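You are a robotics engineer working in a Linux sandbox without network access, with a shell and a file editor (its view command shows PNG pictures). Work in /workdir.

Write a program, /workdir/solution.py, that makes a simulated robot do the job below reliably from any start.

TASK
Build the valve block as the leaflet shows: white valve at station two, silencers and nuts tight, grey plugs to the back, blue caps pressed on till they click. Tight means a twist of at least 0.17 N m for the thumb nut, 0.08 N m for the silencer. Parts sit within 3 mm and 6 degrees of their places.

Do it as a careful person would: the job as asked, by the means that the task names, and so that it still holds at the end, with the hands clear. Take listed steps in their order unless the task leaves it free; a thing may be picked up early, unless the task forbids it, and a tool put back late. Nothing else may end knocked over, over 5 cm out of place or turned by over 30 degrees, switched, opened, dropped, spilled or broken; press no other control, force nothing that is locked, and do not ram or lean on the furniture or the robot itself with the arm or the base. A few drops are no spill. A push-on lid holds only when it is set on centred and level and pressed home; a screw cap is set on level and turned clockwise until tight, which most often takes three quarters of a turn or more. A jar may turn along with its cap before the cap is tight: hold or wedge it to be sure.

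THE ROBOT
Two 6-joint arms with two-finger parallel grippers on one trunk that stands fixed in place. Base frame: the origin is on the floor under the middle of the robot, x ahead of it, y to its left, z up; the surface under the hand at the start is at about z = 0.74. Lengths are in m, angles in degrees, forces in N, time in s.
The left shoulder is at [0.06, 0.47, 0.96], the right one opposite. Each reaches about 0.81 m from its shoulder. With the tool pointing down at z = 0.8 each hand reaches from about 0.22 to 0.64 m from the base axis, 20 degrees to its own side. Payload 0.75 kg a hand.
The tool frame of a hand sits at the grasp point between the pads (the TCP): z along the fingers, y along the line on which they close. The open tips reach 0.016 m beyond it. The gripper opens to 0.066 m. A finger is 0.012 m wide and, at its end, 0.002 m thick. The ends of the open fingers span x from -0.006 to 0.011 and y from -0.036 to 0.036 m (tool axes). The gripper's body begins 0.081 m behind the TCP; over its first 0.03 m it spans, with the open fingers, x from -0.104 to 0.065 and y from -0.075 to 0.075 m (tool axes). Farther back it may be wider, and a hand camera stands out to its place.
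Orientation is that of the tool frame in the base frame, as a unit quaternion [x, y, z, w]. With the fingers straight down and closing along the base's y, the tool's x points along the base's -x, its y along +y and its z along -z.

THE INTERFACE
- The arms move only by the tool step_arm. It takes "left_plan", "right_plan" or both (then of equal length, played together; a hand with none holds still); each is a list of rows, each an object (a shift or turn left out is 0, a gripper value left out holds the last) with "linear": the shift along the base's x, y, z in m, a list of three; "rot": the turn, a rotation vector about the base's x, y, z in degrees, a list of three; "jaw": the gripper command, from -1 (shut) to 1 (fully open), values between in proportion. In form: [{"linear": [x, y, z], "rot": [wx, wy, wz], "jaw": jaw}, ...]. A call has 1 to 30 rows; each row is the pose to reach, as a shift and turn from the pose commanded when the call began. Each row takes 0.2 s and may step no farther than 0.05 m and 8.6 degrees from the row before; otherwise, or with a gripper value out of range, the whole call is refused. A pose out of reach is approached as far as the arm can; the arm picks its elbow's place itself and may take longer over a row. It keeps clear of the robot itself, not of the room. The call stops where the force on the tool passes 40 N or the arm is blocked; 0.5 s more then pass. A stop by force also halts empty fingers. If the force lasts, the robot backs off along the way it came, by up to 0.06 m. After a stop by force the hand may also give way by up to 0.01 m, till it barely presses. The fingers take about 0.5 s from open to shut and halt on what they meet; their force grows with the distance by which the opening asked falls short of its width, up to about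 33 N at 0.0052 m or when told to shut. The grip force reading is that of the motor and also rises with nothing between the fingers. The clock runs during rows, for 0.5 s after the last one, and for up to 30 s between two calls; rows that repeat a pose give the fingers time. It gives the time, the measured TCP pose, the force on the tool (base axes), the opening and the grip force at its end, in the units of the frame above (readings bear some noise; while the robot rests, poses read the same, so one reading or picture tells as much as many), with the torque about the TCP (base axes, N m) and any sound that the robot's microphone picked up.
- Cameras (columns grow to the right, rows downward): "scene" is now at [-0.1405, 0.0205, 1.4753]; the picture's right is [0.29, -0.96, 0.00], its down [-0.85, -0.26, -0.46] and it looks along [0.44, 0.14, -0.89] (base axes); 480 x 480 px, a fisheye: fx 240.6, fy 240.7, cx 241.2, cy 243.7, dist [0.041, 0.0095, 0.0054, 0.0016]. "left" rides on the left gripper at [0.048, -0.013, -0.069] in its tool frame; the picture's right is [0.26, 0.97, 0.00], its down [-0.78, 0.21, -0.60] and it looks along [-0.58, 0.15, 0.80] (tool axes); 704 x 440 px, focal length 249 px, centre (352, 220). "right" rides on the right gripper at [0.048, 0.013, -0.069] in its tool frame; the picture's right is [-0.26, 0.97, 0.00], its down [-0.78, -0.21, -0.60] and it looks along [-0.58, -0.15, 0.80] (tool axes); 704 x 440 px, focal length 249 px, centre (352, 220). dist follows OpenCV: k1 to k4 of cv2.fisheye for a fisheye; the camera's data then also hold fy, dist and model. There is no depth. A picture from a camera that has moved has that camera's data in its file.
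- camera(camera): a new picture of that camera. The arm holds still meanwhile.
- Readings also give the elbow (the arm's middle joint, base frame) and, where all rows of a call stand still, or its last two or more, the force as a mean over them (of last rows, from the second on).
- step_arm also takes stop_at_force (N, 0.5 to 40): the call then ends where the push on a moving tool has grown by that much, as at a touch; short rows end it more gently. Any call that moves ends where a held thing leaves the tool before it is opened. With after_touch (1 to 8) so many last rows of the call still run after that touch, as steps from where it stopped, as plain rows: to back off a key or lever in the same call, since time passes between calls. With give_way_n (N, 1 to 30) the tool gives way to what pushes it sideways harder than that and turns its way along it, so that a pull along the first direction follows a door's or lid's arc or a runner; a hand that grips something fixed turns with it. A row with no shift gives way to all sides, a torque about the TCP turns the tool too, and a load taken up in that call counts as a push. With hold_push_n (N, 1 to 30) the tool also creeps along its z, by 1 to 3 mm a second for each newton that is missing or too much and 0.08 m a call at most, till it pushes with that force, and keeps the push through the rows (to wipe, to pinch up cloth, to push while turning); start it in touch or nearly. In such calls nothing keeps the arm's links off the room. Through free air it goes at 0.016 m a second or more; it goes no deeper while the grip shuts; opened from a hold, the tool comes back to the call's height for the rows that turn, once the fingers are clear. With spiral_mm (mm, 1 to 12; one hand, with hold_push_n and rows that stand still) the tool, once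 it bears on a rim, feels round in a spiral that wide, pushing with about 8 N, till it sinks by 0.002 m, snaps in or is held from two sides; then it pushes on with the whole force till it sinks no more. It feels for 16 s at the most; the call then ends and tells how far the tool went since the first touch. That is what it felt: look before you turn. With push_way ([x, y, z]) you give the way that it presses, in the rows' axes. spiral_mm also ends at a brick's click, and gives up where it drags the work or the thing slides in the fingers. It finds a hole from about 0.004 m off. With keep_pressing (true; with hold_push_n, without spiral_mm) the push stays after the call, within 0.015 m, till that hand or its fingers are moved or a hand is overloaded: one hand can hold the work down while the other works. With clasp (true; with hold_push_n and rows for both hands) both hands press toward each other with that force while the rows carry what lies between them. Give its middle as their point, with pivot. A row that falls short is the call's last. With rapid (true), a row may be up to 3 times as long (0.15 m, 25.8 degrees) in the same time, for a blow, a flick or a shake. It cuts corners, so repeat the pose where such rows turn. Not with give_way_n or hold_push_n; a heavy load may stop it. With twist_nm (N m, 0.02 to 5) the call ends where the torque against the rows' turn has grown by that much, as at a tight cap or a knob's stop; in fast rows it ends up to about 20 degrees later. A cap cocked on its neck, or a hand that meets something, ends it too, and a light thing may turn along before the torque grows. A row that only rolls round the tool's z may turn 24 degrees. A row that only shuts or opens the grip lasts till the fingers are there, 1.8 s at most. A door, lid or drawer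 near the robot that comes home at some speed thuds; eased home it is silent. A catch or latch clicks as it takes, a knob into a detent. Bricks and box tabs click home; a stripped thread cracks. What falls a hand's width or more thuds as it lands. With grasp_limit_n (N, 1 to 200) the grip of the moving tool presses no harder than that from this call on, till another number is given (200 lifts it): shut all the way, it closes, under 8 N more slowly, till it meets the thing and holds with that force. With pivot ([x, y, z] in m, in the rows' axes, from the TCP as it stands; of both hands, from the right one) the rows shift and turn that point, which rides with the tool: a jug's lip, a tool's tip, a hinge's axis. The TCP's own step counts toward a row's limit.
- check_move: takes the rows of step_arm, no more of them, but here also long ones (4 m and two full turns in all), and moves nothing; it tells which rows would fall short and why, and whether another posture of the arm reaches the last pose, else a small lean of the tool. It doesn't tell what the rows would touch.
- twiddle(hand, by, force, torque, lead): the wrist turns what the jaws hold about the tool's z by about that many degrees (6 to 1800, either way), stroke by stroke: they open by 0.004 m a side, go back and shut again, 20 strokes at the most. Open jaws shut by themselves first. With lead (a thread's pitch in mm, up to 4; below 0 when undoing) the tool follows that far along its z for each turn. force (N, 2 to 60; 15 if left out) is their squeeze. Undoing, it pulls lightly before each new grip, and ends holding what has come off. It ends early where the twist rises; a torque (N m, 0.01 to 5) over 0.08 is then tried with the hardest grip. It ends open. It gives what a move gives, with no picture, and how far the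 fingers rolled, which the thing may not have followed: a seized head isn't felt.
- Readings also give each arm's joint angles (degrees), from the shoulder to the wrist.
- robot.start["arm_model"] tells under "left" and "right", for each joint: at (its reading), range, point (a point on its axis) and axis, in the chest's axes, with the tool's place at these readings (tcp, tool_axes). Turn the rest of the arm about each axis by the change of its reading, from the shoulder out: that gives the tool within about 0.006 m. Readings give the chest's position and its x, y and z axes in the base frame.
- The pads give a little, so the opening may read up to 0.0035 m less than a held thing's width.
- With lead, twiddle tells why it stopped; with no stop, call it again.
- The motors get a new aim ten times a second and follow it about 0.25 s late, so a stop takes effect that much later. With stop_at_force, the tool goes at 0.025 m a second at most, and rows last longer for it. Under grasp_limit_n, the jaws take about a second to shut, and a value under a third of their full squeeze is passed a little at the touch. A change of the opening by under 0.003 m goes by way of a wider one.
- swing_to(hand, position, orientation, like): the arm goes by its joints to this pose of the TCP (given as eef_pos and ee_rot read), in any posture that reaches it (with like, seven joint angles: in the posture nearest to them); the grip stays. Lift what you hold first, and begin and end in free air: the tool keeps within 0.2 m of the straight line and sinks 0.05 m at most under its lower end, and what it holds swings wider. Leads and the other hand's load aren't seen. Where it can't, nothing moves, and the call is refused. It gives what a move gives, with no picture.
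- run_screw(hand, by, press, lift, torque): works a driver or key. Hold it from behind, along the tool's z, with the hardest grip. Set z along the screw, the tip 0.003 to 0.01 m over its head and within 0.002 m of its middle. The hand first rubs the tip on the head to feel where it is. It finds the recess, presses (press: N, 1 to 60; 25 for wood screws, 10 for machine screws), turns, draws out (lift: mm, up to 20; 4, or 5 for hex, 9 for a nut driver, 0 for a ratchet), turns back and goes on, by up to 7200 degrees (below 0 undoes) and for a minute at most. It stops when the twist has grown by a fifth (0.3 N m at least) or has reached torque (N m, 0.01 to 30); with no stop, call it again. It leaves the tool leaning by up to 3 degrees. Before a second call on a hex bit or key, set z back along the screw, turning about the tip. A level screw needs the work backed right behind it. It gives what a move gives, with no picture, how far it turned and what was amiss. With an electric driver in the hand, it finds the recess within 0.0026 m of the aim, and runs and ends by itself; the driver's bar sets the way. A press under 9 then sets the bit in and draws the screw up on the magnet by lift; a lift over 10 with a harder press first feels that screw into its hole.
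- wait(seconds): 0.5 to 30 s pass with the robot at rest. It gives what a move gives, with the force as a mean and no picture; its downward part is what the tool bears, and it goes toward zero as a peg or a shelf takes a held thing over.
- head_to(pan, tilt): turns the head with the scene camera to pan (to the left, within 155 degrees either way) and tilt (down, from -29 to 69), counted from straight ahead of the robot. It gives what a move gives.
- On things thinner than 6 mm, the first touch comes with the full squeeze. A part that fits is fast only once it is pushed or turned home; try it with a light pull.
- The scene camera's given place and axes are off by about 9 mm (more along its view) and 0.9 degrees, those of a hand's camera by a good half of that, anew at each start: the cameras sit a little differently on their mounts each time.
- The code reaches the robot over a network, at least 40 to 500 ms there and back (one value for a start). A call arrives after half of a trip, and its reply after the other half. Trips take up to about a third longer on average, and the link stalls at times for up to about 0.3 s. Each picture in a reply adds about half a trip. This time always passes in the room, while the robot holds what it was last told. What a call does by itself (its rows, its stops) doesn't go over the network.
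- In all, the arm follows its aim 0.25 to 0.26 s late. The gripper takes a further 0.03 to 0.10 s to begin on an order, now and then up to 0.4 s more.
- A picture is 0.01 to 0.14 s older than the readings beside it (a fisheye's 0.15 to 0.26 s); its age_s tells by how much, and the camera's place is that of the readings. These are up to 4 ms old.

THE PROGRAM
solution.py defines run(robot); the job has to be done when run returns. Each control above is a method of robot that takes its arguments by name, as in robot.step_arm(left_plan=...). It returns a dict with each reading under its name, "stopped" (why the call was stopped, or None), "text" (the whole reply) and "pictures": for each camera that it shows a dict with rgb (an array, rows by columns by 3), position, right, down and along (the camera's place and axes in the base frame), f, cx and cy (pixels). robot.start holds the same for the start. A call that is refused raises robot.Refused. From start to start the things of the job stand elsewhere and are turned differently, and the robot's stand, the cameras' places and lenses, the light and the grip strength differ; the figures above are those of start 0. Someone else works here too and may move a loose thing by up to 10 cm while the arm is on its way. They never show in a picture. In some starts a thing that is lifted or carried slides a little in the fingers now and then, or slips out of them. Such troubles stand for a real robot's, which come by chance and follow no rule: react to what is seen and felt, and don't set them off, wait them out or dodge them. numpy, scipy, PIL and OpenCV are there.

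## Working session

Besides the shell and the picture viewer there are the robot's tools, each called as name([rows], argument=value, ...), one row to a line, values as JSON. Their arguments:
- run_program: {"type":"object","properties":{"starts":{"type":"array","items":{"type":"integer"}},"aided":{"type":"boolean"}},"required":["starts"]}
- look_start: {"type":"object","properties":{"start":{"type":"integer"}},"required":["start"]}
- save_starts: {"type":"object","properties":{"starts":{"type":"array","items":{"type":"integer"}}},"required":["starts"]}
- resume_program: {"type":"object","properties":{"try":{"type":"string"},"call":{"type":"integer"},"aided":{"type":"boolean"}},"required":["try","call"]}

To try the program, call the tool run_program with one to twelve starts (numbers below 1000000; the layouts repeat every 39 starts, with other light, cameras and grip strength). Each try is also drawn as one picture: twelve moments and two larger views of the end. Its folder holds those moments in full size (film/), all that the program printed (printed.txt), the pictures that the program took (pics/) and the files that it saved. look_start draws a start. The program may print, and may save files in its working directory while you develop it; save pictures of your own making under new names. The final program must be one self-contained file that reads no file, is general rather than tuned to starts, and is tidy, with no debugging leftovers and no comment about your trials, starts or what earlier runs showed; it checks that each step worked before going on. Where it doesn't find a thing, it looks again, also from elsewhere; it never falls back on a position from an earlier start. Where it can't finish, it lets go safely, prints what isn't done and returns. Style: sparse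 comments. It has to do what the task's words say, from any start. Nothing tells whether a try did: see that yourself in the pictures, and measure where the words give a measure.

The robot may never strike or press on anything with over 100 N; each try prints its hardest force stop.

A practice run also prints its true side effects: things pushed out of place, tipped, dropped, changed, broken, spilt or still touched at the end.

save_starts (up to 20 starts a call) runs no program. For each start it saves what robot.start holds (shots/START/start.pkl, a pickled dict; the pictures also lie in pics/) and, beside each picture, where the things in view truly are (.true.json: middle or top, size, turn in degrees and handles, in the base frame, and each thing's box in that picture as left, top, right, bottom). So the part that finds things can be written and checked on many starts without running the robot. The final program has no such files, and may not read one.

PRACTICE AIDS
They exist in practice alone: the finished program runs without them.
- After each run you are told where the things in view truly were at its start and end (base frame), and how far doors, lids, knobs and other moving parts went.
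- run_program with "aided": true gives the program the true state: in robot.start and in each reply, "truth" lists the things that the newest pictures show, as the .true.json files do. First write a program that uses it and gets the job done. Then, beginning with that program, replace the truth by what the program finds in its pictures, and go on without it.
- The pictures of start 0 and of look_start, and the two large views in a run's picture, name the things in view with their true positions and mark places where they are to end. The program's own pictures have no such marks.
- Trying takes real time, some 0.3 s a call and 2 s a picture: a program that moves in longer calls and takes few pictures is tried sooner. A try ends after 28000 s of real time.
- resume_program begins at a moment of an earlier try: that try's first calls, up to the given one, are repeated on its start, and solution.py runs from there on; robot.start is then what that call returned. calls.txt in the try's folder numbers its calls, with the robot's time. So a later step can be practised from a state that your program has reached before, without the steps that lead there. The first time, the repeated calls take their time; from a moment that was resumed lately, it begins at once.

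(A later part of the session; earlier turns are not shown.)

```bash
cd /workdir && ls && wc -l src/*.py dev/*.py && cat src/a_geom.py src/b_shape.py src/c_kin.py src/d_parts.py
```

```text
dev
pics
runs
shots
solution.py
src
start0
   88 src/a_geom.py
  101 src/b_shape.py
   40 src/c_kin.py
   90 src/d_parts.py
  159 src/e_vision.py
  197 src/f_arm.py
  103 src/g_plan.py
   76 src/h_job.py
   21 dev/arm0.py
   46 dev/c_kin_old.py
   16 dev/cal1.py
   11 dev/cal2.py
   22 dev/cal3.py
   46 dev/cal4.py
   11 dev/ex1.py
   25 dev/ex2.py
   94 dev/ex_common.py
   50 dev/fing.py
  100 dev/fit0.py
   30 dev/fr.py
   25 dev/fr2.py
  107 dev/harness.py
    6 dev/jac.py
   65 dev/kin0.py
    8 dev/lib.py
    8 dev/ls.py
   23 dev/man.py
   19 dev/mont.py
   55 dev/parts0.py
   22 dev/reach.py
   14 dev/rec.py
   21 dev/show.py
    5 dev/t1.py
   14 dev/top.py
 1718 total
"""Builds the valve block with two arms. Lengths are in mm, angles in degrees."""
import collections
import functools
import itertools

import cv2
import numpy as np
from scipy.optimize import lsq_linear
from scipy.spatial import ConvexHull
from scipy.spatial.transform import Rotation

HANDS = ("left", "right")
TABLE = 740.0
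UP = np.array([0.0, 0.0, 1.0])
norm = np.linalg.norm


class Trouble(Exception):
    """A step didn't work."""


# ---------------------------------------------------------------- poses

def pose(shift=(0, 0, 0), turn=(0, 0, 0)):
    T = np.eye(4)
    T[:3, :3] = cv2.Rodrigues(np.radians(np.asarray(turn, float)))[0]
    T[:3, 3] = shift
    return T


def tr(x=0.0, y=0.0, z=0.0):
    return pose((x, y, z))


def rx(a):
    return pose(turn=(a, 0, 0))


def ry(a):
    return pose(turn=(0, a, 0))


def rz(a):
    return pose(turn=(0, 0, a))


def inv(T):
    out = np.eye(4)
    out[:3, :3] = T[:3, :3].T
    out[:3, 3] = -T[:3, 3] @ T[:3, :3]
    return out


def apply(T, points):
    return np.asarray(points, float) @ T[:3, :3].T + T[:3, 3]


def turned_about(T, yaw):
    return pose(T[:3, 3], (0, 0, yaw)) @ pose(-T[:3, 3]) @ T


def turn_of(T):
    return Rotation.from_matrix(T[:3, :3]).as_rotvec(degrees=True)


def twist_of(T):
    return np.r_[T[:3, 3], turn_of(T)]


def yaw_of(T):
    return np.degrees(np.arctan2(T[1, 0], T[0, 0]))


def tilt_of(T):
    return np.degrees(np.arccos(np.clip(T[2, 2], -1, 1)))


def wrap(a, period=360.0):
    return (a + period / 2) % period - period / 2


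def unit(v):
    v = np.asarray(v, float)
    return v / np.maximum(norm(v, axis=-1, keepdims=True), 1e-9)


DOWN = ry(180)


# ---------------------------------------------------------------- shapes

class Shape:
    """Convex solids, with points on their edges and coloured points on their faces."""

    def __init__(self, spacing=2.0):
        self.spacing = spacing
        self.hulls, self.corners, self.barrels = [], [], []
        self.edges = np.zeros((0, 14))  # point, tangent, two face normals, polarity, weight
        self.skin, self.colours = np.zeros((0, 7)), np.zeros(0, str)  # point, normal, area

    def solid(self, corners):
        corners = np.asarray(corners, float)
        self.corners.append(corners)
        self.hulls.append(np.unique(ConvexHull(corners).equations.round(5), axis=0))
        return self

    def edge(self, points, tangent, one, other, polarity=0, weight=1.0):
        columns = [np.broadcast_to(c, points.shape) for c in (points, unit(tangent), one, other)]
        columns.append(np.tile([polarity, weight], (len(points), 1)))
        if weight:
            self.edges = np.vstack([self.edges, np.hstack(columns)])
        return self

    def paint(self, points, normal, area, colour):
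        if colour:
            rows = np.c_[points, np.broadcast_to(normal, points.shape), np.full(len(points), area / len(points))]
            self.skin = np.vstack([self.skin, rows])
            self.colours = np.r_[self.colours, [colour] * len(points)]

    def steps(self, length, least=2):
        n = max(least, round(length / self.spacing))
        return (np.arange(n)[:, None] + 0.5) / n

    def line(self, a, b, one, other, polarity=0, weight=1.0):
        a, b = np.asarray(a, float), np.asarray(b, float)
        return self.edge(a + self.steps(norm(b - a)) * (b - a), b - a, one, other, polarity, weight)

    def patch(self, corner, u, v, colour):
        grid = [corner + s * u + t * v for s in self.steps(norm(u) / 2.5, 1) for t in self.steps(norm(v) / 2.5, 1)]
        self.paint(np.array(grid), unit(np.cross(u, v)), norm(np.cross(u, v)), colour)

    def box(self, xs, ys, zs, colour, top=1.0, sides=1.0, foot=0.5):
        ring = np.array([[xs[i], ys[j], zs[0]] for i, j in ((0, 0), (1, 0), (1, 1), (0, 1))], float)
        rise = UP * (zs[1] - zs[0])
        out = unit(np.cross(np.roll(ring, -1, 0) - ring, UP))
        for i, (a, b) in enumerate(zip(ring, np.roll(ring, -1, 0))):
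            self.line(a + rise, b + rise, UP, out[i], 0, top)
            self.line(a, b, -UP, out[i], 0, foot)
            self.line(a, a + rise, out[i - 1], out[i], 0, sides)
            self.patch(a, b - a, rise, colour)
        self.patch(ring[0] + rise, ring[1] - ring[0], ring[3] - ring[0], colour)
        return self.solid(np.vstack([ring, ring + rise]))

    def spokes(self, radius):
        a = 2 * np.pi * self.steps(2 * np.pi * radius, 12)
        return np.hstack([np.cos(a), np.sin(a), 0 * a])

    def hole(self, centre, radius, polarity=1, weight=1.0, face=UP):
        out = self.spokes(radius)
        return self.edge(centre + radius * out, np.cross(face, out), face, face, polarity, weight)

    def barrel(self, xy, radius, zs, colour, top=1.0, sides=1.0, foot=0.5):
        out = self.spokes(radius)
        low, high = (np.r_[xy, z] + radius * out for z in zs)
        self.edge(high, np.cross(UP, out), UP, out, 0, top)
        self.edge(low, np.cross(UP, out), -UP, out, 0, foot)
        if sides:
            self.barrels.append((np.array(xy, float), radius, zs[0] + self.steps(zs[1] - zs[0]) * (zs[1] - zs[0]), sides))
        levels = self.steps((zs[1] - zs[0]) / 2.5, 1)
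        for t in levels:
            self.paint((low + t * (high - low))[::2], out[::2], 6.3 * radius * (zs[1] - zs[0]) / len(levels), colour)
        self.paint((high - 0.35 * radius * out)[::2], UP, 3.1 * radius ** 2, colour)
        a = np.radians(np.arange(0, 360, 30))
        return self.solid([[xy[0] + radius * np.cos(t), xy[1] + radius * np.sin(t), z] for t in a for z in zs])

    def hides(self, eye, points, margin=-0.3):
        """Which points lie behind one of the solids as seen from the eye."""
        hidden = np.zeros(len(points), bool)
        for planes in self.hulls:
            start = planes[:, :3] @ eye + planes[:, 3] - margin
            slope = (points - eye) @ planes[:, :3].T
            t = -start / np.where(np.abs(slope) < 1e-9, 1e-9, slope)
            hidden |= np.where(slope < 0, t, 0).max(1) < np.where(slope >= 0, t, 1).min(1)
        return hidden

    def outline(self, eye):
        """The edge points that the eye sees, with the silhouettes of the round solids."""
        sight = unit(eye - self.edges[:, :3])
        facing = np.maximum((sight * self.edges[:, 6:9]).sum(1), (sight * self.edges[:, 9:12]).sum(1))
        rows = [self.edges[facing > 0.05]]
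        for xy, radius, heights, weight in self.barrels:
            d = eye[:2] - xy
            if norm(d) > 1.2 * radius:
                for a in np.arctan2(d[1], d[0]) + np.array([-1, 1]) * np.arccos(radius / norm(d)):
                    row = np.r_[xy + radius * np.array([np.cos(a), np.sin(a)]), 0, UP, UP, UP, 0, weight]
                    rows.append(row + heights * np.eye(14)[2])
        rows = np.vstack(rows)
        return rows[~self.hides(eye, rows[:, :3])]


# ---------------------------------------------------------------- kinematics

SHOULDER = {"left": np.array([60.0, 470.0, 960.0]), "right": np.array([60.0, -470.0, 960.0])}
UPPER_ARM, FOREARM, HAND, CRANK = 305.9, 300.0, 199.8, 11.27
JOINT_LOW = np.array([-170, -100, 17, -170, 8, -172])
JOINT_HIGH = np.array([170, 68, 170, 170, 123, 172])


def chain(hand, q):
    """The tool's pose, and a point and the direction of each joint's axis."""
    T, points, axes = pose(SHOULDER[hand]), [], []
    for angle, k, length in zip(q + np.array([0, CRANK, -CRANK, 0, 0, 0]), (2, 1, 1, 2, 1, 2),
                                (0, UPPER_ARM, FOREARM, 0, HAND, 0)):
        points.append(T[:3, 3])
        axes.append(T[:3, k])
        T = T @ (rz(angle) if k == 2 else ry(angle)) @ tr(z=length)
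    return T, np.array(points), np.array(axes)


def forward(hand, q):
    return chain(hand, q)[0]


def backward(hand, T):
    """Joint angles for a pose; the elbow comes out straight where it is too far."""
    w = T[:3, 3] - HAND * T[:3, 2] - SHOULDER[hand]
    d = np.clip(norm(w), 50, UPPER_ARM + FOREARM - 1e-6)
    waist = np.degrees(np.arctan2(w[1], w[0]))
    bend = np.degrees(np.arccos((d * d - UPPER_ARM ** 2 - FOREARM ** 2) / (2 * UPPER_ARM * FOREARM)))
    rise = np.arccos((d * d + UPPER_ARM ** 2 - FOREARM ** 2) / (2 * d * UPPER_ARM))
    lift = np.degrees(np.arctan2(np.hypot(w[0], w[1]), w[2]) - rise)
    M = (rz(waist) @ ry(lift + bend))[:3, :3].T @ T[:3, :3]
    wrist = np.arctan2(M[1, 2], M[0, 2]), np.arccos(np.clip(M[2, 2], -1, 1)), np.arctan2(M[2, 1], -M[2, 0])
    return np.r_[waist, lift - CRANK, bend + CRANK, np.degrees(wrist)]


def within_range(q):
    return bool(np.all(q > JOINT_LOW) and np.all(q < JOINT_HIGH))



# ---------------------------------------------------------------- the parts

STATIONS = (-60, -20, 20, 60)
PORTS = ((-134, 8), (134, 8))
STUDS = ((-98, -16), (98, -16))
DECK, STEM_Y = 30, 12


def manifold_shape():
    s = Shape(4.0).box((-157.8, 157.8), (-49.8, 49.8), (0, 6), "plate", sides=0)
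    s.box((-149.8, 149.8), (-29.8, 29.8), (6, DECK), "steel")
    s.solid(list(itertools.product((-73, 73), (-46, -30), (9, 19))))
    s.spacing = 1.5
    for x in STATIONS:
        for y in (-10, 0, 10):
            s.hole((x, y, DECK), 2.5)
        for y in (-20, 20):
            s.barrel((x, y), 2.4, (DECK, 39.3), None, 0.3, 0.3, 0.3)
    for port, stud in zip(PORTS, STUDS):
        s.hole((*port, DECK), 4.9)
        s.barrel(stud, 6.8, (DECK, 69), None, 0.2, 0.2, 0.2).barrel(stud, 2.8, (69, 90.6), None)
    return s


def silencer_shape():
    s = Shape(1.5).barrel((0, 0), 4.7, (0, 8), "brass", top=0)
    return s.barrel((0, 0), 9.1, (8, 14), "brass", 0.1, 0.1, 0.1).barrel((0, 0), 8, (14, 36), "brass").hole((0, 0, 38), 6, 0)


def seal_shape():
    s = Shape(3.0).box((-76, 76), (-28, 28), (0, 4), "red", sides=0)
    s.spacing = 1.5
    for x, y in itertools.product(STATIONS, range(-20, 21, 10)):
        s.hole((x, y, 4), 2.55, 0)
    return s


def valve_shape(colour):
    s = Shape().box((-11, 11), (-27, 27), (0, 9.6), "steel", top=0.6)
    s.box((-10.9, 10.9), (-26.9, 26.9), (9.6, 31.7), colour, foot=0)
    s.box((-10.4, 10.4), (-26.7, -2.7), (31.7, 34.7), colour, sides=0, foot=0.2)
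    s.spacing = 1.3
    return s.barrel((0, STEM_Y), 4.4, (31.7, 63.5), None, sides=0.5, foot=0.2).hole((0, STEM_Y, 65), 3.4, 0, 0.5)


def bar_shape():
    s = Shape(3.0).box((-107.9, 107.9), (-7.9, 7.9), (0, 10), "steel")
    s.spacing = 1.0
    return s.hole((-98, 0, 10), 3.45, 0).hole((98, 0, 10), 3.45, 0)


def nut_shape():
    s = Shape(1.5).barrel((0, 0), 11.6, (0, 13), "steel", 0.3, 0.6, 0.3).hole((0, 0, 14), 10.7, 0)
    s.spacing = 0.7
    return s.hole((0, 0, 14), 3.05)


def coil_shape():
    s = Shape().box((-11, 11), (-13, 13), (0, 27.8), "black").box((-7.5, 7.5), (13, 24), (8.5, 23.7), "grey")
    s.spacing = 1.2
    return s.hole((0, 0, 27.8), 4.8).barrel((0, 18.5), 2, (23.7, 24.3), "orange", 0.5, 0, 0)


def cap_shape():
    return Shape(1.5).barrel((0, 0), 8.7, (0, 11.9), "blue")


SHAPES = {"manifold": manifold_shape(), "silencer": silencer_shape(), "seal": seal_shape(),
          "valve": valve_shape("teal"), "white valve": valve_shape("white"), "bar": bar_shape(),
          "nut": nut_shape(), "coil": coil_shape(), "cap": cap_shape()}
ROUND = ("silencer", "nut", "cap")

# The leaflet's steps: each part and its seat in the manifold's frame.
STEPS = ([("silencer", tr(*xy, 22)) for xy in PORTS]
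         + [("seal", tr(z=DECK))]
         + [("white valve" if x == STATIONS[1] else "valve", tr(x, 0, 34)) for x in STATIONS]
         + [("bar", tr(0, -16, 69))]
         + [("nut", tr(*xy, 79)) for xy in STUDS]
         + [("coil", tr(x, STEM_Y, 66)) for x in STATIONS]
         + [("cap", tr(x, STEM_Y, 94)) for x in STATIONS])
# How far over its seat a part first meets its pin, stud or port.
LEAD_IN = {"silencer": 8, "seal": 10, "valve": 6, "white valve": 6, "bar": 22, "nut": 12, "coil": 33, "cap": 5}


class Thing:
    def __init__(self, kind, T):
        self.kind, self.shape, self.T = kind, SHAPES[kind], T
        self.seat = None
```

```bash
cd /workdir && cat src/e_vision.py src/f_arm.py
```

```text
# ---------------------------------------------------------------- hand cameras

FOCAL, CENTRE, FRAME = 249.0, np.array([351.5, 219.5]), np.array([704, 440])
EDGE_NOISE = 1.8
Fit = collections.namedtuple("Fit", "T quality seen information")


def camera_pose(data):
    u, _, v = np.linalg.svd(np.array([data["right"], data["down"], data["along"]]).T)
    T = pose(np.array(data["position"]) * 1000)
    T[:3, :3] = u @ v
    return T


def project(P):
    return FOCAL * P[..., :2] / np.maximum(P[..., 2:], 1) + CENTRE


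def sample(image, uv):
    flat = np.clip(uv, -9e3, 9e3).reshape(len(uv), -1, 2).astype(np.float32)
    return cv2.remap(image, flat, None, cv2.INTER_LINEAR, borderMode=cv2.BORDER_REPLICATE).reshape(*uv.shape[:-1], -1)


def spread(*sigmas):
    return np.diag(np.square(np.array(sigmas, float)))


@functools.lru_cache(None)
def fingers(width):
    s = Shape()
    for side in (-1, 1):
        def inner(x, z):
            return np.array([x, side * (width / 2 + 0.102 * (16 - z)), z])

        def outer(x, z):
            return np.array([x, side * (width / 2 + 2.42 + 0.433 * (16 - z)), z])

        face = np.array([0.0, -side, 0.0])
        s.line(inner(6.7, 16), inner(-1, 16), face, -UP, 0, 2)
        s.line(inner(-2.67, 14), inner(-22.32, -40), face, -UP).line(outer(8.09, 14), outer(15.03, -20), face, -UP)
        s.line(inner(-0.3, -7.17), inner(-17.25, -53.68), face, face, 0, 0.5)
        s.line(inner(2.53, -5.9), inner(9.67, -41.69), face, face, 0, 0.5)
        s.solid([f(x, z) for f in (inner, outer) for x, z in ((7.7, 16), (-2, 16), (19, -39), (-22, -39))])
        knuckle = ((19, -38), (24, -43), (26, -50), (24, -57), (-22, -39), (-30, -60), (21, -81), (-30, -81))
        s.solid([[x, side * (width / 2 + y), z] for y in (5.6, 28) for x, z in knuckle])
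    return s


class Picture:
    """A hand camera's picture, with the camera's pose and a mask over the fingers."""

    def __init__(self, rgb, camera):
        self.rgb, self.camera = rgb, camera
        self.image = cv2.GaussianBlur(np.sqrt(rgb.astype(np.float32) + 8) * 16, (0, 0), 0.7)
        self.mask = np.full(rgb.shape[:2], 255, np.uint8)
        self.mask[4:-4, 4:-4] = 0

    def pixels(self, points):
        return project(apply(inv(self.camera), points))

    def silhouette(self, shape, T, grow=0):
        mask = np.zeros_like(self.mask)
        for corners in shape.corners:
            P = apply(inv(self.camera) @ T, corners)
            if P[:, 2].max() > 5:
                cv2.fillConvexPoly(mask, cv2.convexHull(project(P).round().astype(np.int32)), 255)
        return cv2.dilate(mask, np.ones((2 * grow + 1,) * 2, np.uint8))

    def cover(self, shape, T):
        self.mask |= self.silhouette(shape, T, 3)

    def free(self, uv):
        return sample(self.mask, uv)[..., 0] == 0

    def outline(self, shape, T, others=()):
        eye = self.camera[:3, 3]
        edges = shape.outline(apply(inv(T), eye))
        for other in others:
            edges = edges[~other.shape.hides(apply(inv(other.T), eye), apply(inv(other.T) @ T, edges[:, :3]))]
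        return edges

    def rays(self, T, edges):
        """Edge points in the camera's frame, their pixels, and their directions along and across."""
        T = inv(self.camera) @ T
        P = apply(T, edges[:, :3])
        uv = project(P)
        along = unit(project(P + 0.1 * edges[:, 3:6] @ T[:3, :3].T) - uv)
        return P, uv, along, along[:, ::-1] * [-1, 1]

    def nearest_edges(self, uv, along, across, polarity, radius):
        """The offset and the contrast of the best edge across each point."""
        s = np.arange(-radius - 2, radius + 2.01, 0.5)
        strip = s[:, None, None] * across[:, None, None] + np.array([[-1.0], [0], [1]]) * along[:, None, None]
        profile = sample(self.image, uv[:, None, None] + strip).mean(2)
        step = profile[:, 2:] - profile[:, :-2]
        size = np.where(step.sum(2) * polarity[:, None] < 0, 0, norm(step, axis=2) / 1.73)
        peak = (size[:, 1:-1] >= size[:, :-2]) & (size[:, 1:-1] > size[:, 2:])
        k = (peak * np.sqrt(size[:, 1:-1]) * np.exp(-0.5 * (s[2:-2] / (0.8 * radius)) ** 2)).argmax(1)
        i = np.arange(len(k))
        a, b, c = size[i, k], size[i, k + 1], size[i, k + 2]
        return s[k + 2] + 0.25 * (a - c) / np.minimum(a - 2 * b + c, -1e-6) * peak[i, k], b * peak[i, k]

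    def fit(self, shape, T, cov, radii=(6, 4, 3, 2, 2), others=(), start=None):
        """Moves the shape till its edges lie on those of the picture; T and cov are the prior."""
        prior, stiffness = T, np.linalg.inv(cov)
        T = T if start is None else start
        for n, radius in enumerate(radii):
            if n % 2 == 0:
                edges = self.outline(shape, T, others)
                edges = edges[self.free(self.rays(T, edges)[1])] if len(edges) else edges
            if len(edges) < 10:
                return Fit(prior, 0.0, 0.0, np.zeros((6, 6)))
            P, uv, along, across = self.rays(T, edges)
            offset, contrast = self.nearest_edges(uv, along, across, edges[:, 12], radius)
            weight = np.clip((contrast - 1.5) / 5, 0, 1) * edges[:, 13]
            g = (np.c_[across * FOCAL, -((uv - CENTRE) * across).sum(1)] / P[:, 2:]) @ (inv(self.camera) @ T)[:3, :3]
            J = np.c_[g, np.radians(np.cross(edges[:, :3], g))]
            x, pull = np.zeros(6), stiffness @ twist_of(inv(prior) @ T)
            for scale in (0.6, 0.6, 0.3, 0.3, 0.3):
                w = weight / (1 + ((offset - J @ x) / (radius * scale)) ** 2) ** 2 / EDGE_NOISE ** 2
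                x = np.linalg.solve(J.T * w @ J + stiffness, J.T @ (w * offset) - pull)
            T = T @ pose(x[:3], x[3:])
        seen = edges[:, 13].sum()
        return Fit(T, (weight * (abs(offset - J @ x) < 0.8)).sum() / (seen + 3), seen, J.T * w @ J)

    def search(self, shape, T, span, step, yaws, others=(), keep=4):
        """The poses on a level grid round T whose outlines lie best on edges."""
        image = cv2.GaussianBlur(self.image, (0, 0), 1.5)
        line = np.arange(-span, span + 0.1, step)
        grid = np.array(list(itertools.product(line, line, [0.0])))
        found = []
        for yaw in yaws:
            turned = turned_about(T, yaw)
            edges = self.outline(shape, turned, others)
            edges = edges[::1 + len(edges) // 200]
            if len(edges):
                P, _, along, across = self.rays(turned, edges)
                uv = project(P + (grid @ self.camera[:3, :3])[:, None])
                over, beside = (sample(image, uv + 2 * d) - sample(image, uv - 2 * d) for d in (across, along))
                support = norm(over, axis=2) * (over.sum(2) * edges[:, 12] >= 0) - norm(beside, axis=2)
                weight = self.free(uv) * edges[:, 13]
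                score = (np.clip(support / 25, 0, 1) * weight).sum(1) / (weight.sum(1) + 15)
                found += [(score[k], pose(grid[k]) @ turned) for k in np.argsort(-score)[:2]]
        return [T for _, T in sorted(found, key=lambda f: -f[0])[:keep]]


def find_mount(rgb, given, width):
    """The camera's true pose on the tool, from where the open fingers show."""
    picture, shape = Picture(rgb, given), fingers(round(width))
    P, _, _, across = picture.rays(np.eye(4), shape.edges[shape.edges[:, 13] >= 1])
    line = np.arange(-12, 12.1, 1.5)
    grid = np.array(list(itertools.product(line, line, np.arange(-20, 20.1, 2))), np.float32)
    uv = project(P + grid[:, None])
    grey = cv2.GaussianBlur(np.minimum(picture.image.mean(2), 170), (0, 0), 2)
    score = np.minimum(abs(sample(grey, uv + 3 * across) - sample(grey, uv - 3 * across)), 25).mean((1, 2))
    start = pose(given[:3, :3] @ grid[score.argmax()])
    return tr(x=0.27) @ inv(picture.fit(shape, start, spread(5, 5, 5, 0.5, 0.5, 0.5)).T) @ given


# ---------------------------------------------------------------- calibration

def gravity(hand, q):
    """The arm's own weight as a torque on each joint (N m)."""
    T, points, axes = chain(hand, q)
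    centres = (points[1] + points[2]) / 2, (points[2] + points[3]) / 2, 0.55 * points[4] + 0.45 * T[:3, 3]
    levers = sum((c - points) * (np.arange(6) <= last)[:, None] for c, last in zip(centres, (1, 2, 4)))
    return 0.00785 * (levers[:, 0] * axes[:, 1] - levers[:, 1] * axes[:, 0])


class Belief:
    """A Kalman filter over both arms' errors and the manifold's place on the table."""
    # Joint offsets, sag, shift and tilt of the stand, shift and turn of the camera.
    ARM = [0.9, 0.5, 0.4, 2, 3.5, 2.5] + [0.05, 0.1, 0.15, 0.15] + [6, 6, 6, 0.3, 0.3] + [0.25] * 3 + [0.12] * 3

    def __init__(self):
        self.x, self.cov = np.zeros(45), spread(*self.ARM, *self.ARM, 0, 0, 0)

    def errors(self, hand, x=None):
        return (self.x if x is None else x)[21 * HANDS.index(hand):][:21]

    def tool(self, hand, q, load, x=None):
        e = self.errors(hand, x)
        return pose(e[10:13], (*e[13:15], 0)) @ forward(hand, q + e[:6] + np.r_[0, e[6:10], 0] * load)

    def lens(self, hand, x=None):
        e = self.errors(hand, x)
        return pose(e[15:18], e[18:])

    def joints(self, hand, T):
        e = self.errors(hand)
        q = backward(hand, inv(pose(e[10:13], (*e[13:15], 0))) @ T) - e[:6]
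        return q - np.r_[0, e[6:10], 0] * gravity(hand, q)

    def manifold(self, x=None):
        x = self.x if x is None else x
        return pose((x[42], x[43], TABLE), (0, 0, x[44]))

    def put_manifold(self, T, shift, turn):
        self.x[42:] = T[0, 3], T[1, 3], yaw_of(T)
        self.doubt_manifold(shift, turn)

    def doubt_manifold(self, shift, turn):
        self.cov[42:, 42:] += spread(shift, shift, turn)

    def slopes(self, view, hand, x):
        here, A = inv(view(x)), np.zeros((6, 45))
        for k in np.r_[21 * HANDS.index(hand) + np.arange(21), 42:45]:
            A[:, k] = twist_of(here @ view(x + 0.01 * np.eye(45)[k])) / 0.01
        return A

    def update(self, view, hand, fit, floor):
        """view(x) is the manifold's pose in a picture for the state x; fit is where it was found."""
        x, prior = self.x, view(self.x)
        A = self.slopes(view, hand, x)
        noise = np.linalg.inv(fit.information + 1e-6 * np.eye(6))
        pull = noise @ np.linalg.solve(A @ self.cov @ A.T + floor, twist_of(inv(prior) @ fit.T))
        for _ in range(4):
            gain = self.cov @ A.T @ np.linalg.inv(A @ self.cov @ A.T + floor + noise)
            x, last = self.x + gain @ (twist_of(inv(view(x)) @ fit.T) + pull + A @ (x - self.x)), x
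            if abs(x - last).max() < 0.3:
                break
            A = self.slopes(view, hand, x)
        keep = np.eye(45) - gain @ A
        self.x, self.cov = x, keep @ self.cov @ keep.T + gain @ (floor + noise) @ gain.T


# ---------------------------------------------------------------- arms

JOINT_SIGNS = {"left": np.array([-1, 1, 1, -1, 1, -1]), "right": np.ones(6)}
SAG = np.array([0, 0.195, 0.09, 0.6, 0.6, 0])
FRICTION = np.array([0.13, 0.75, 0.45, 0.15, 0.28, 0.25])
# Each joint comes to a low pose from the same side, so that its friction always acts alike.
RUN_IN = np.array([0.6, 2.0, 1.4, -1.2, -3.0, 1.5])
OPEN = 66.0


def rows_between(hand, a, b, shift=45.0):
    """How many rows it takes to go straight from one set of joint angles to another."""
    n = 1
    while True:
        Ts = [forward(hand, q) for q in np.linspace(a, b, n + 1)]
        worst = max(max(norm(t[:3]) / shift, norm(t[3:]) / 8.2) for t in (twist_of(inv(s) @ T) for s, T in zip(Ts, Ts[1:])))
        if worst <= 1:
            return n
        n = int(np.ceil(n * worst))


def play(plans, **options):
    """Runs rows of joint aims, a list for each arm. Returns why they were stopped, or None."""
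    for first in range(0, len(next(iter(plans.values()))), 30):
        parts = {arm: aims[first:first + 30] for arm, aims in plans.items()}
        reply = next(iter(plans)).robot.step_arm(**{arm.hand + "_plan": arm.rows(aims) for arm, aims in parts.items()}, **options)
        for arm, aims in parts.items():
            arm.note(reply)
            arm.aim = arm.q if reply["stopped"] else aims[-1]
        if reply["stopped"]:
            return reply["stopped"]
    return None


class Arm:
    def __init__(self, robot, hand, belief):
        self.robot, self.hand, self.belief = robot, hand, belief
        self.note(robot.start)
        self.aim, self.way = self.q, np.zeros(6)
        self.held, self.grip = None, None
        data = robot.start["pictures"][hand]
        side = 1 if hand == "left" else -1
        self.given_mount = camera_pose({"position": (0.048, -0.0128 * side, -0.0694), "right": (0.2567 * side, 0.9665, 0),
                                        "down": (-0.7747, 0.2058 * side, -0.5978), "along": (-0.5778, 0.1535 * side, 0.8016)})
        self.mount = find_mount(data["rgb"], self.given_mount, self.width)

    def fused(self, q, T, turn_weight):
        weights = np.r_[1, 1, 1, [turn_weight] * 3]
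        here = forward(self.hand, q)
        J = weights[:, None] * self.slopes(q)
        miss = weights * np.r_[(T - here)[:3, 3], turn_of(T @ inv(here))]
        return q + np.linalg.solve(J.T @ J + 4 * np.eye(6), J.T @ miss)

    def note(self, reply):
        read = {key[len(self.hand) + 1:]: np.array(value) for key, value in reply.items() if key.startswith(self.hand)}
        q = read["joint angles"][[0, 1, 3, 4, 5, 6]] * JOINT_SIGNS[self.hand]
        self.q = self.fused(q, pose(1000 * read["eef_pos"]), 0)
        self.width, self.text = 1000 * float(read["gripper_width"]), reply["text"]
        self.force, self.torque = read["contact_force"], read["ft_torque"]

    def slopes(self, q, point=(0, 0, 0)):
        """Shift (mm) and turn (degrees) of a point of the tool for a degree of each joint."""
        T, points, axes = chain(self.hand, q)
        return np.c_[np.radians(np.cross(axes, apply(T, point) - points)), axes].T

    def tool(self, q=None):
        q = self.q if q is None else q
        return self.belief.tool(self.hand, q, gravity(self.hand, q))

    def joints(self, T):
        return self.belief.joints(self.hand, T)

    def rows(self, aims):
        start = forward(self.hand, self.aim)
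        return [{"linear": ((T - start)[:3, 3] / 1000).tolist(), "rot": turn_of(T @ inv(start)).tolist()}
                for T in (forward(self.hand, q) for q in aims)]

    def renew_aim(self):
        """Makes the commanded pose a known one; needs free air."""
        self.aim = self.q
        T = forward(self.hand, self.aim)
        self.note(self.robot.swing_to(hand=self.hand, position=(T[:3, 3] / 1000).tolist(),
                                      orientation=Rotation.from_matrix(T[:3, :3]).as_quat().tolist()))

    def command(self, aims, shift=45.0, **options):
        rows = [self.aim]
        for aim in aims:
            rows += list(np.linspace(rows[-1], aim, rows_between(self.hand, rows[-1], aim, shift) + 1)[1:])
        return play({self: rows[1:]}, **options)

    def aims_for(self, path):
        """What to command so that the joints follow the path despite their sag and friction."""
        aims, last = [], self.q
        for q in path:
            load = gravity(self.hand, q)
            self.way, last = np.clip(self.way + (q - last) / 0.15, -1, 1), q
            aims.append(q - SAG * load + self.way * (FRICTION + [0, 0.058 * load[1], 0, 0, 0, 0]))
        return aims

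    def move(self, path, **options):
        return self.command(self.aims_for(path), **options)

    def jaws(self, width, limit=200):
        row = {"jaw": float(np.clip(2 * width / OPEN - 1, -1, 1))}
        self.note(self.robot.step_arm(**{self.hand + "_plan": [row]}, grasp_limit_n=limit))

    def miss(self, T, point):
        here = self.tool()
        return np.r_[apply(T, point) - apply(here, point), turn_of(T @ inv(here))]

    def edge_to(self, T, point, **options):
        """A small step toward T in which no joint but the last turns back against its friction."""
        weights = np.array([1, 1, 0.5, 0.5, 0.5, 1])
        A = np.vstack([weights[:, None] * self.slopes(self.q, point) * np.sign(RUN_IN), 0.1 * np.eye(6)])
        miss = self.miss(T, point)
        wanted = miss - np.clip(0.5 * miss, -0.5, 0.5)
        step = lsq_linear(A, np.r_[weights * wanted, np.zeros(6)], ([0, 0, 0, 0, 0, -np.inf], np.inf), method="bvls").x
        return self.command([self.aim + np.sign(RUN_IN) * step] * 2, **options)

    def look(self):
        data = self.robot.camera(camera=self.hand)["pictures"][self.hand]
        self.q = self.fused(self.q, camera_pose(data) @ inv(self.given_mount), 3)
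        picture = Picture(data["rgb"], self.camera())
        picture.cover(fingers(round(self.width)), self.tool())
        return picture

    def camera(self, q=None):
        return self.tool(q) @ self.mount @ self.belief.lens(self.hand)
```

```bash
cd /workdir && cat src/g_plan.py src/h_job.py dev/harness.py dev/mk.sh
```

```text
# ---------------------------------------------------------------- planning

Grip = collections.namedtuple("Grip", "T width lean cost")
PAD = np.array([3.1, 0, 11.0])
STRAIGHTEST = 30.0


@functools.lru_cache(None)
def hand_points(width):
    """Points on the fingers, and sparser ones on the camera and the gripper's body."""
    tips = [(x, side * (width / 2 + y), 16 - d) for side in (-1, 1) for d in range(0, 57, 4)
            for x in np.linspace(-1.7 - 0.364 * d, 8 + 0.21 * d, 4 + d // 8) for y in np.linspace(0.1 * d, 2.4 + 0.433 * d, 2 + d // 20)]
    body = [(x, side * (width / 2 + y), -50) for side in (-1, 1) for x in range(-30, 27, 8) for y in (6, 13, 20, 28)]
    body += list(itertools.product((40, 50, 60), range(-25, 26, 10), [-60]))
    body += list(itertools.product(np.linspace(-104, 65, 17), np.linspace(-75, 75, 15), [-81]))
    return np.array(tips), np.array(body, float)


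class Relief:
    """A height map of what stands on the table, widened by several margins."""
    CELL, CORNER, MARGINS = 2.0, np.array([60.0, -900.0]), (2, 4, 6, 10, 14)

    def __init__(self, things):
        heights = np.full((900, 520), TABLE, np.float32)
        solids = [apply(thing.T, corners) for thing in things for corners in thing.shape.corners]
        for P in sorted(solids, key=lambda P: P[:, 2].max()):
            cells = (16 * (P[:, :2] - self.CORNER) / self.CELL).astype(np.int32)
            cv2.fillConvexPoly(heights, cv2.convexHull(cells), P[:, 2].max(), shift=4)
        self.maps = [cv2.dilate(heights, cv2.getStructuringElement(cv2.MORPH_ELLIPSE, (m + 1, m + 1))) for m in self.MARGINS]

    def over(self, points, level):
        """How far the lowest of the points is over the relief."""
        i, j = np.clip((points[:, :2] - self.CORNER) / self.CELL + 0.5, 0, (519, 899)).astype(int).T
        return (points[:, 2] - self.maps[level][j, i]).min()

    def crowding(self, T, width):
        tips, body = (apply(T, P) for P in hand_points(round(width)))
        for level, cost in ((2, 0), (1, 3), (0, 12)):
            if self.over(tips, level) > -2.5 and self.over(body, level + 2) > 3 + 4 * level:
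                return cost
        return np.inf


def pinch(centre, tip_height, yaw, lean, pad=PAD):
    """The tool's pose with the pads over centre and the lowest corner of the tips at tip_height."""
    R = rz(yaw) @ DOWN @ ry(-lean)
    low = apply(R, [[-1.7, 0, 16], [8, 0, 16]])[:, 2].min()
    return tr(*(np.array(centre) - apply(R, pad)[:2]), tip_height - low) @ R


# Where a part can be pinched: centre, height of the fingertips, the tool's yaw, width and a cost.
PINCHES = {"silencer": [((0, 0), 27, 0, 16, 0)], "seal": [((0, 0), -2, 0, 56, 0)],
           "valve": [((0, 0), 15, 90, 22, 0), ((0, 0), 15, 0, 54, 8)], "bar": [((0, 0), 1, 0, 16, 0)],
           "nut": [((0, 0), 3, 0, 24, 0)], "coil": [((0, 0), 12, 90, 22, 0)], "cap": [((0, 0), 3, 0, 17.5, 0)]}
PINCHES["white valve"] = PINCHES["valve"]
LEANS = (0, 8, -8, 16, -16, 24, -24, 30, -30, 36, 42, 48, 54)


@functools.lru_cache(None)
def grips_for(kind):
    pad = PAD * [kind not in ("silencer", "nut"), 1, 1]
    return [Grip(pinch(centre, height, yaw + half, lean, pad), width, lean, cost + (lean / 8) ** 2)
            for centre, height, yaw, width, cost in PINCHES[kind] for lean in LEANS
            for half in ((0,) if len(symmetries(kind)) > 1 else (0, 180))]


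def symmetries(kind):
    return [rz(a) for a in range(0, 360, 15 if kind in ROUND else 180 if kind in ("seal", "bar") else 360)]


def strain(q):
    if not within_range(q) or q[2] < STRAIGHTEST:
        return np.inf
    return (max(0, 60 - q[2]) / 8) ** 2 + (max(0, abs(q[5]) - 150) / 6) ** 2 + abs(q[5]) / 200


def best_pose(arm, poses, relief, width):
    """The cost and the pose of the easiest of some tool poses."""
    best = np.inf, None
    for T in poses:
        cost = strain(arm.joints(tr(z=15) @ T))
        if cost < best[0]:
            cost += relief.crowding(T, width)
            if cost < best[0]:
                best = cost, T
    return best


def raised(arm, q, height):
    """The joint angles with the tool at least that high, drawn in where the reach ends."""
    T = arm.tool(q)
    if T[2, 3] >= height:
        return q
    T[2, 3] = height
    inward = unit((SHOULDER[arm.hand] - apply(T, (0, 0, -HAND))) * [1, 1, 0])
    while True:
        up = arm.joints(T)
        if up[2] >= min(STRAIGHTEST, q[2]) - 2:
            up[5] = q[5] + wrap(up[5] - q[5])
            return up
        T = pose(inward) @ T


# ---------------------------------------------------------------- the job

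PARK = {"left": tr(300, 620, 1000) @ DOWN, "right": tr(300, -620, 1000) @ DOWN}
FIT_FLOOR = spread(0.25, 0.25, 0.25, 0.08, 0.08, 0.08)


class Job:
    def __init__(self, robot):
        self.robot, self.belief = robot, Belief()
        self.arms = [Arm(robot, hand, self.belief) for hand in HANDS]
        self.manifold = Thing("manifold", np.eye(4))
        self.things = [self.manifold]

    def relief(self, *without):
        return Relief([t for t in self.things if t not in without])

    def follow_manifold(self):
        self.manifold.T = self.belief.manifold()
        for thing in self.things:
            if thing.seat is not None:
                thing.T = self.manifold.T @ thing.seat

    def route(self, arm, goal):
        """Joint angles that lead over everything on the table to the goal."""
        relief = self.relief(arm.held)
        points = np.vstack(hand_points(round(arm.width)))
        if arm.held:
            points = np.vstack([points, apply(arm.grip, arm.held.shape.edges[:, :3])])
        line = np.linspace(arm.q, goal, 2 * rows_between(arm.hand, arm.q, goal, 30) + 1)
        tools = [arm.tool(q) for q in line]
        height = max(T[2, 3] - relief.over(apply(T, points), 4) for T in tools) + 25
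        path = [raised(arm, q, height) for q in line[::2]]
        up = [raised(arm, arm.q, z) for z in np.arange(tools[0][2, 3] + 12, height - 8, 25)]
        down = [raised(arm, goal, z) for z in np.arange(tools[-1][2, 3], height - 8, 25)]
        return up + path[:len(up) > 0] + path + path[-1:] * (len(down) > 0) + down[::-1]

    def travel(self, arm, T):
        for other in self.arms:
            if other is not arm:
                self.park(other)
        last = [arm.joints(T) - k * RUN_IN for k in (1, 0.5, 0.15, 0, 0)]
        if arm.move(self.route(arm, last[0]) + last[1:]):
            raise Trouble("the arm was stopped on its way")

    def park(self, arm):
        if norm((arm.tool() - PARK[arm.hand])[:3, 3]) > 50:
            arm.move(self.route(arm, arm.joints(PARK[arm.hand])))

    def see_manifold(self, arm, picture, reach=4):
        """Finds the manifold in a picture and learns from it. Returns whether it was found."""
        belief, hand, q, load = self.belief, arm.hand, arm.q, gravity(arm.hand, arm.q)
        assumed = picture.camera
        shape, others = self.manifold.shape, [t for t in self.things if t.seat is not None or t is arm.held]

        def view(x):
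            return assumed @ inv(belief.tool(hand, q, load, x) @ arm.mount @ belief.lens(hand, x)) @ belief.manifold(x)

        A, T = belief.slopes(view, hand, belief.x), view(belief.x)
        cov = A @ belief.cov @ A.T + FIT_FLOOR
        fit = picture.fit(shape, T, cov, (4, 3, 2, 2), others)
        wide = cov + spread(reach, reach, 0, 0, 0, reach / 2)
        shift, turns = np.sqrt(max(wide[0, 0], wide[1, 1])), min(4, round(np.sqrt(wide[5, 5]) / 1.5))
        radii = (10, 8, 6, 4, 3, 2, 2, 2) if shift > 8 else (6, 4, 3, 2, 2, 2)
        starts = picture.search(shape, T, min(3 * round(shift), 48), 3, 3 * np.arange(-turns, turns + 1), others)
        moved = max((picture.fit(shape, T, wide, radii, others, start) for start in starts + [T]), key=lambda f: f.quality)
        if max(fit.quality, moved.quality) < 0.5 or moved.seen < 40:
            return False
        if moved.quality > fit.quality + 0.04:
            belief.doubt_manifold(reach, reach / 2)
            fit = moved
        belief.update(view, hand, fit, FIT_FLOOR)
        self.follow_manifold()
        picture.camera = arm.camera()
        return True


# ======== dev harness
import pickle, time, os, sys, traceback
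cv2.setNumThreads(1)
np.set_printoptions(linewidth=220, suppress=True, precision=2)
OUT = open('out.txt', 'w')
def log(*a):
    print('#%d' % REC.n, *[round(float(x), 2) if isinstance(x, (float, np.floating)) else x for x in a], file=OUT, flush=True)
class Rec:
    def __init__(s, robot):
        s._r = robot; s.start = robot.start; s.Refused = robot.Refused; s.n = 0; s.log = []; s.truth = robot.start.get('truth'); s.last = robot.start
    def __getattr__(s, name):
        if name.startswith('__'): raise AttributeError(name)
        def f(**k):
            r = getattr(s._r, name)(**k); s.n += 1
            if r.get('truth') and name == 'camera': s.truth = r['truth']
            if 'clock' in r: s.last = r
            s.log.append(dict(n=s.n, name=name, k=k, r={a: b for a, b in r.items() if a != 'pictures'}))
            ex = [l for l in r['text'].split('\n') if l and not l.startswith(('left_', 'right_', 'chest', 'head', 'clock', 'left joints', 'right joints', 'taken', 'stops so far'))]
            if ex or r['stopped']: log('   >>', name, r['stopped'], ex)
            return r
        return f
def truth_pose(t):
    T = pose([t['centre'][0] * 1000, t['centre'][1] * 1000, t['foot_top_z'][0] * 1000]) @ rz(t['yaw'])
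    return T @ tr(y={'valve coil': -5.5, 'solenoid valve': 1}.get(t['name'], 0))
NAMES = {'manifold': 'valve manifold', 'seal': 'seal plate', 'bar': 'clamp bar', 'valve': 'solenoid valve', 'white valve': 'solenoid valve', 'coil': 'valve coil', 'cap': 'coil cap', 'nut': 'thumb nut', 'silencer': 'silencer'}
def truths():
    t = REC.truth or []
    return t['things'] if isinstance(t, dict) else t
def true_near(kind, T):
    c = [t for t in truths() if NAMES[kind] in t['name']]
    return min(c, key=lambda t: norm((truth_pose(t) - T)[:3, 3])) if c else None
def rel_truth(kind, T):
    t, m = true_near(kind, T), true_near('manifold', T)
    if not t or not m: return None
    R = inv(truth_pose(m)) @ truth_pose(t)
    return np.r_[R[:3, 3], yaw_of(R), t['tilt']].round(1)
PICS = []
_look = Arm.look
def look(self):
    p = _look(self); p.n = REC.n
    p.rec = dict(n=REC.n, hand=self.hand, q=self.q, width=self.width, camera=p.camera, tool=self.tool(), mount=self.mount, fits=[], truth=truths(),
                 things=[(t.kind, t.T, t.seat is not None, t is self.held) for t in JOB.things]); PICS.append(p.rec)
    return p
Arm.look = look
_fit = Picture.fit
def fit_(self, shape, T, *a, **k):
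    f = _fit(self, shape, T, *a, **k)
    if hasattr(self, 'rec'): self.rec['fits'].append((([n for n, s in SHAPES.items() if s is shape] + ['manifold'])[0], inv(self.camera) @ T, inv(self.camera) @ f.T, f.quality, f.seen))
    return f
Picture.fit = fit_
_upd = Belief.update
def upd(self, view, hand, fit, floor):
    d = twist_of(inv(view(self.x)) @ fit.T)
    if abs(d).max() > .7: log('manifold', hand, 'q', fit.quality, 'seen', int(fit.seen), d)
    _upd(self, view, hand, fit, floor)
Belief.update = upd
MOVES = []
_play = play
def play(plans, **o):
    before = {a: (a.q, a.aim) for a in plans}; r = _play(plans, **o)
    for a in plans: MOVES.append(dict(n=REC.n, hand=a.hand, q0=before[a][0], aim0=before[a][1], aims=np.array(plans[a]), q=a.q, held=a.held and a.held.kind, stopped=r, force=a.force, torque=a.torque))
    return r
class P_(pickle.Pickler):
    def persistent_id(s, o):
        if o is REC: return 'REC'
        if isinstance(o, type) and globals().get(o.__name__) is o and o.__module__ == Job.__module__: return 'class:' + o.__name__
        if isinstance(o, Shape):
            for n, x in SHAPES.items():
                if x is o: return 'shape:' + n
def freeze(o, memo):
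    if id(o) in memo: return memo[id(o)]
    if o is REC: return ('@', 'REC')
    if isinstance(o, Shape):
        for n, x in SHAPES.items():
            if x is o: return ('@', 'SHAPES[%r]' % n)
    if isinstance(o, list): return [freeze(x, memo) for x in o]
    if isinstance(o, tuple): return ('#', type(o).__name__, [freeze(x, memo) for x in o])
    if isinstance(o, dict): return {k: freeze(x, memo) for k, x in o.items()}
    if type(o).__module__ == Job.__module__ and hasattr(o, '__dict__'):
        d = memo[id(o)] = {'@class': type(o).__name__}; d.update({k: freeze(x, memo) for k, x in o.__dict__.items()}); return d
    return o
def thaw(o, memo):
    if id(o) in memo: return memo[id(o)]
    if isinstance(o, tuple):
        if o[0] == '@': return eval(o[1])
        x = [thaw(x, memo) for x in o[2]]; return tuple(x) if o[1] == 'tuple' else globals()[o[1]](*x)
    if isinstance(o, list): return [thaw(x, memo) for x in o]
    if isinstance(o, dict):
        if '@class' not in o: return {k: thaw(x, memo) for k, x in o.items()}
        c = globals()[o['@class']]; r = memo[id(o)] = c.__new__(c); r.__dict__.update({k: thaw(x, memo) for k, x in o.items() if k != '@class'}); return r
    return o
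def checkpoint(tag=''):
    os.makedirs('ck', exist_ok=True); pickle.dump(freeze(JOB, {}), open('ck/%d.pkl' % REC.n, 'wb')); log('CHECKPOINT', tag, 'clock', REC.last['clock'], 'cpu', time.process_time())
def run(robot):
    global REC, JOB
    REC = Rec(robot)
    try:
        if RESUME:
            REC.n = RESUME[1]; JOB = thaw(pickle.load(open('/workdir/runs/%s/ck/%d.pkl' % RESUME, 'rb')), {})
        else: JOB = Job(REC)
        main(JOB)
    except Exception:
        log(traceback.format_exc()); print(traceback.format_exc()[-500:])
    finally:
        pickle.dump(dict(log=REC.log, pics=PICS, moves=MOVES), open('log.pkl', 'wb'))
#!/bin/bash
# mk.sh experiment.py [run call]
cd /workdir; cat src/[a-z]_*.py dev/harness.py dev/$1 > solution.py
if [ -n "$2" ]; then echo "RESUME=('$2',$3)" >> solution.py; else echo "RESUME=None" >> solution.py; fi
python -c "import ast;ast.parse(open('solution.py').read())"
```

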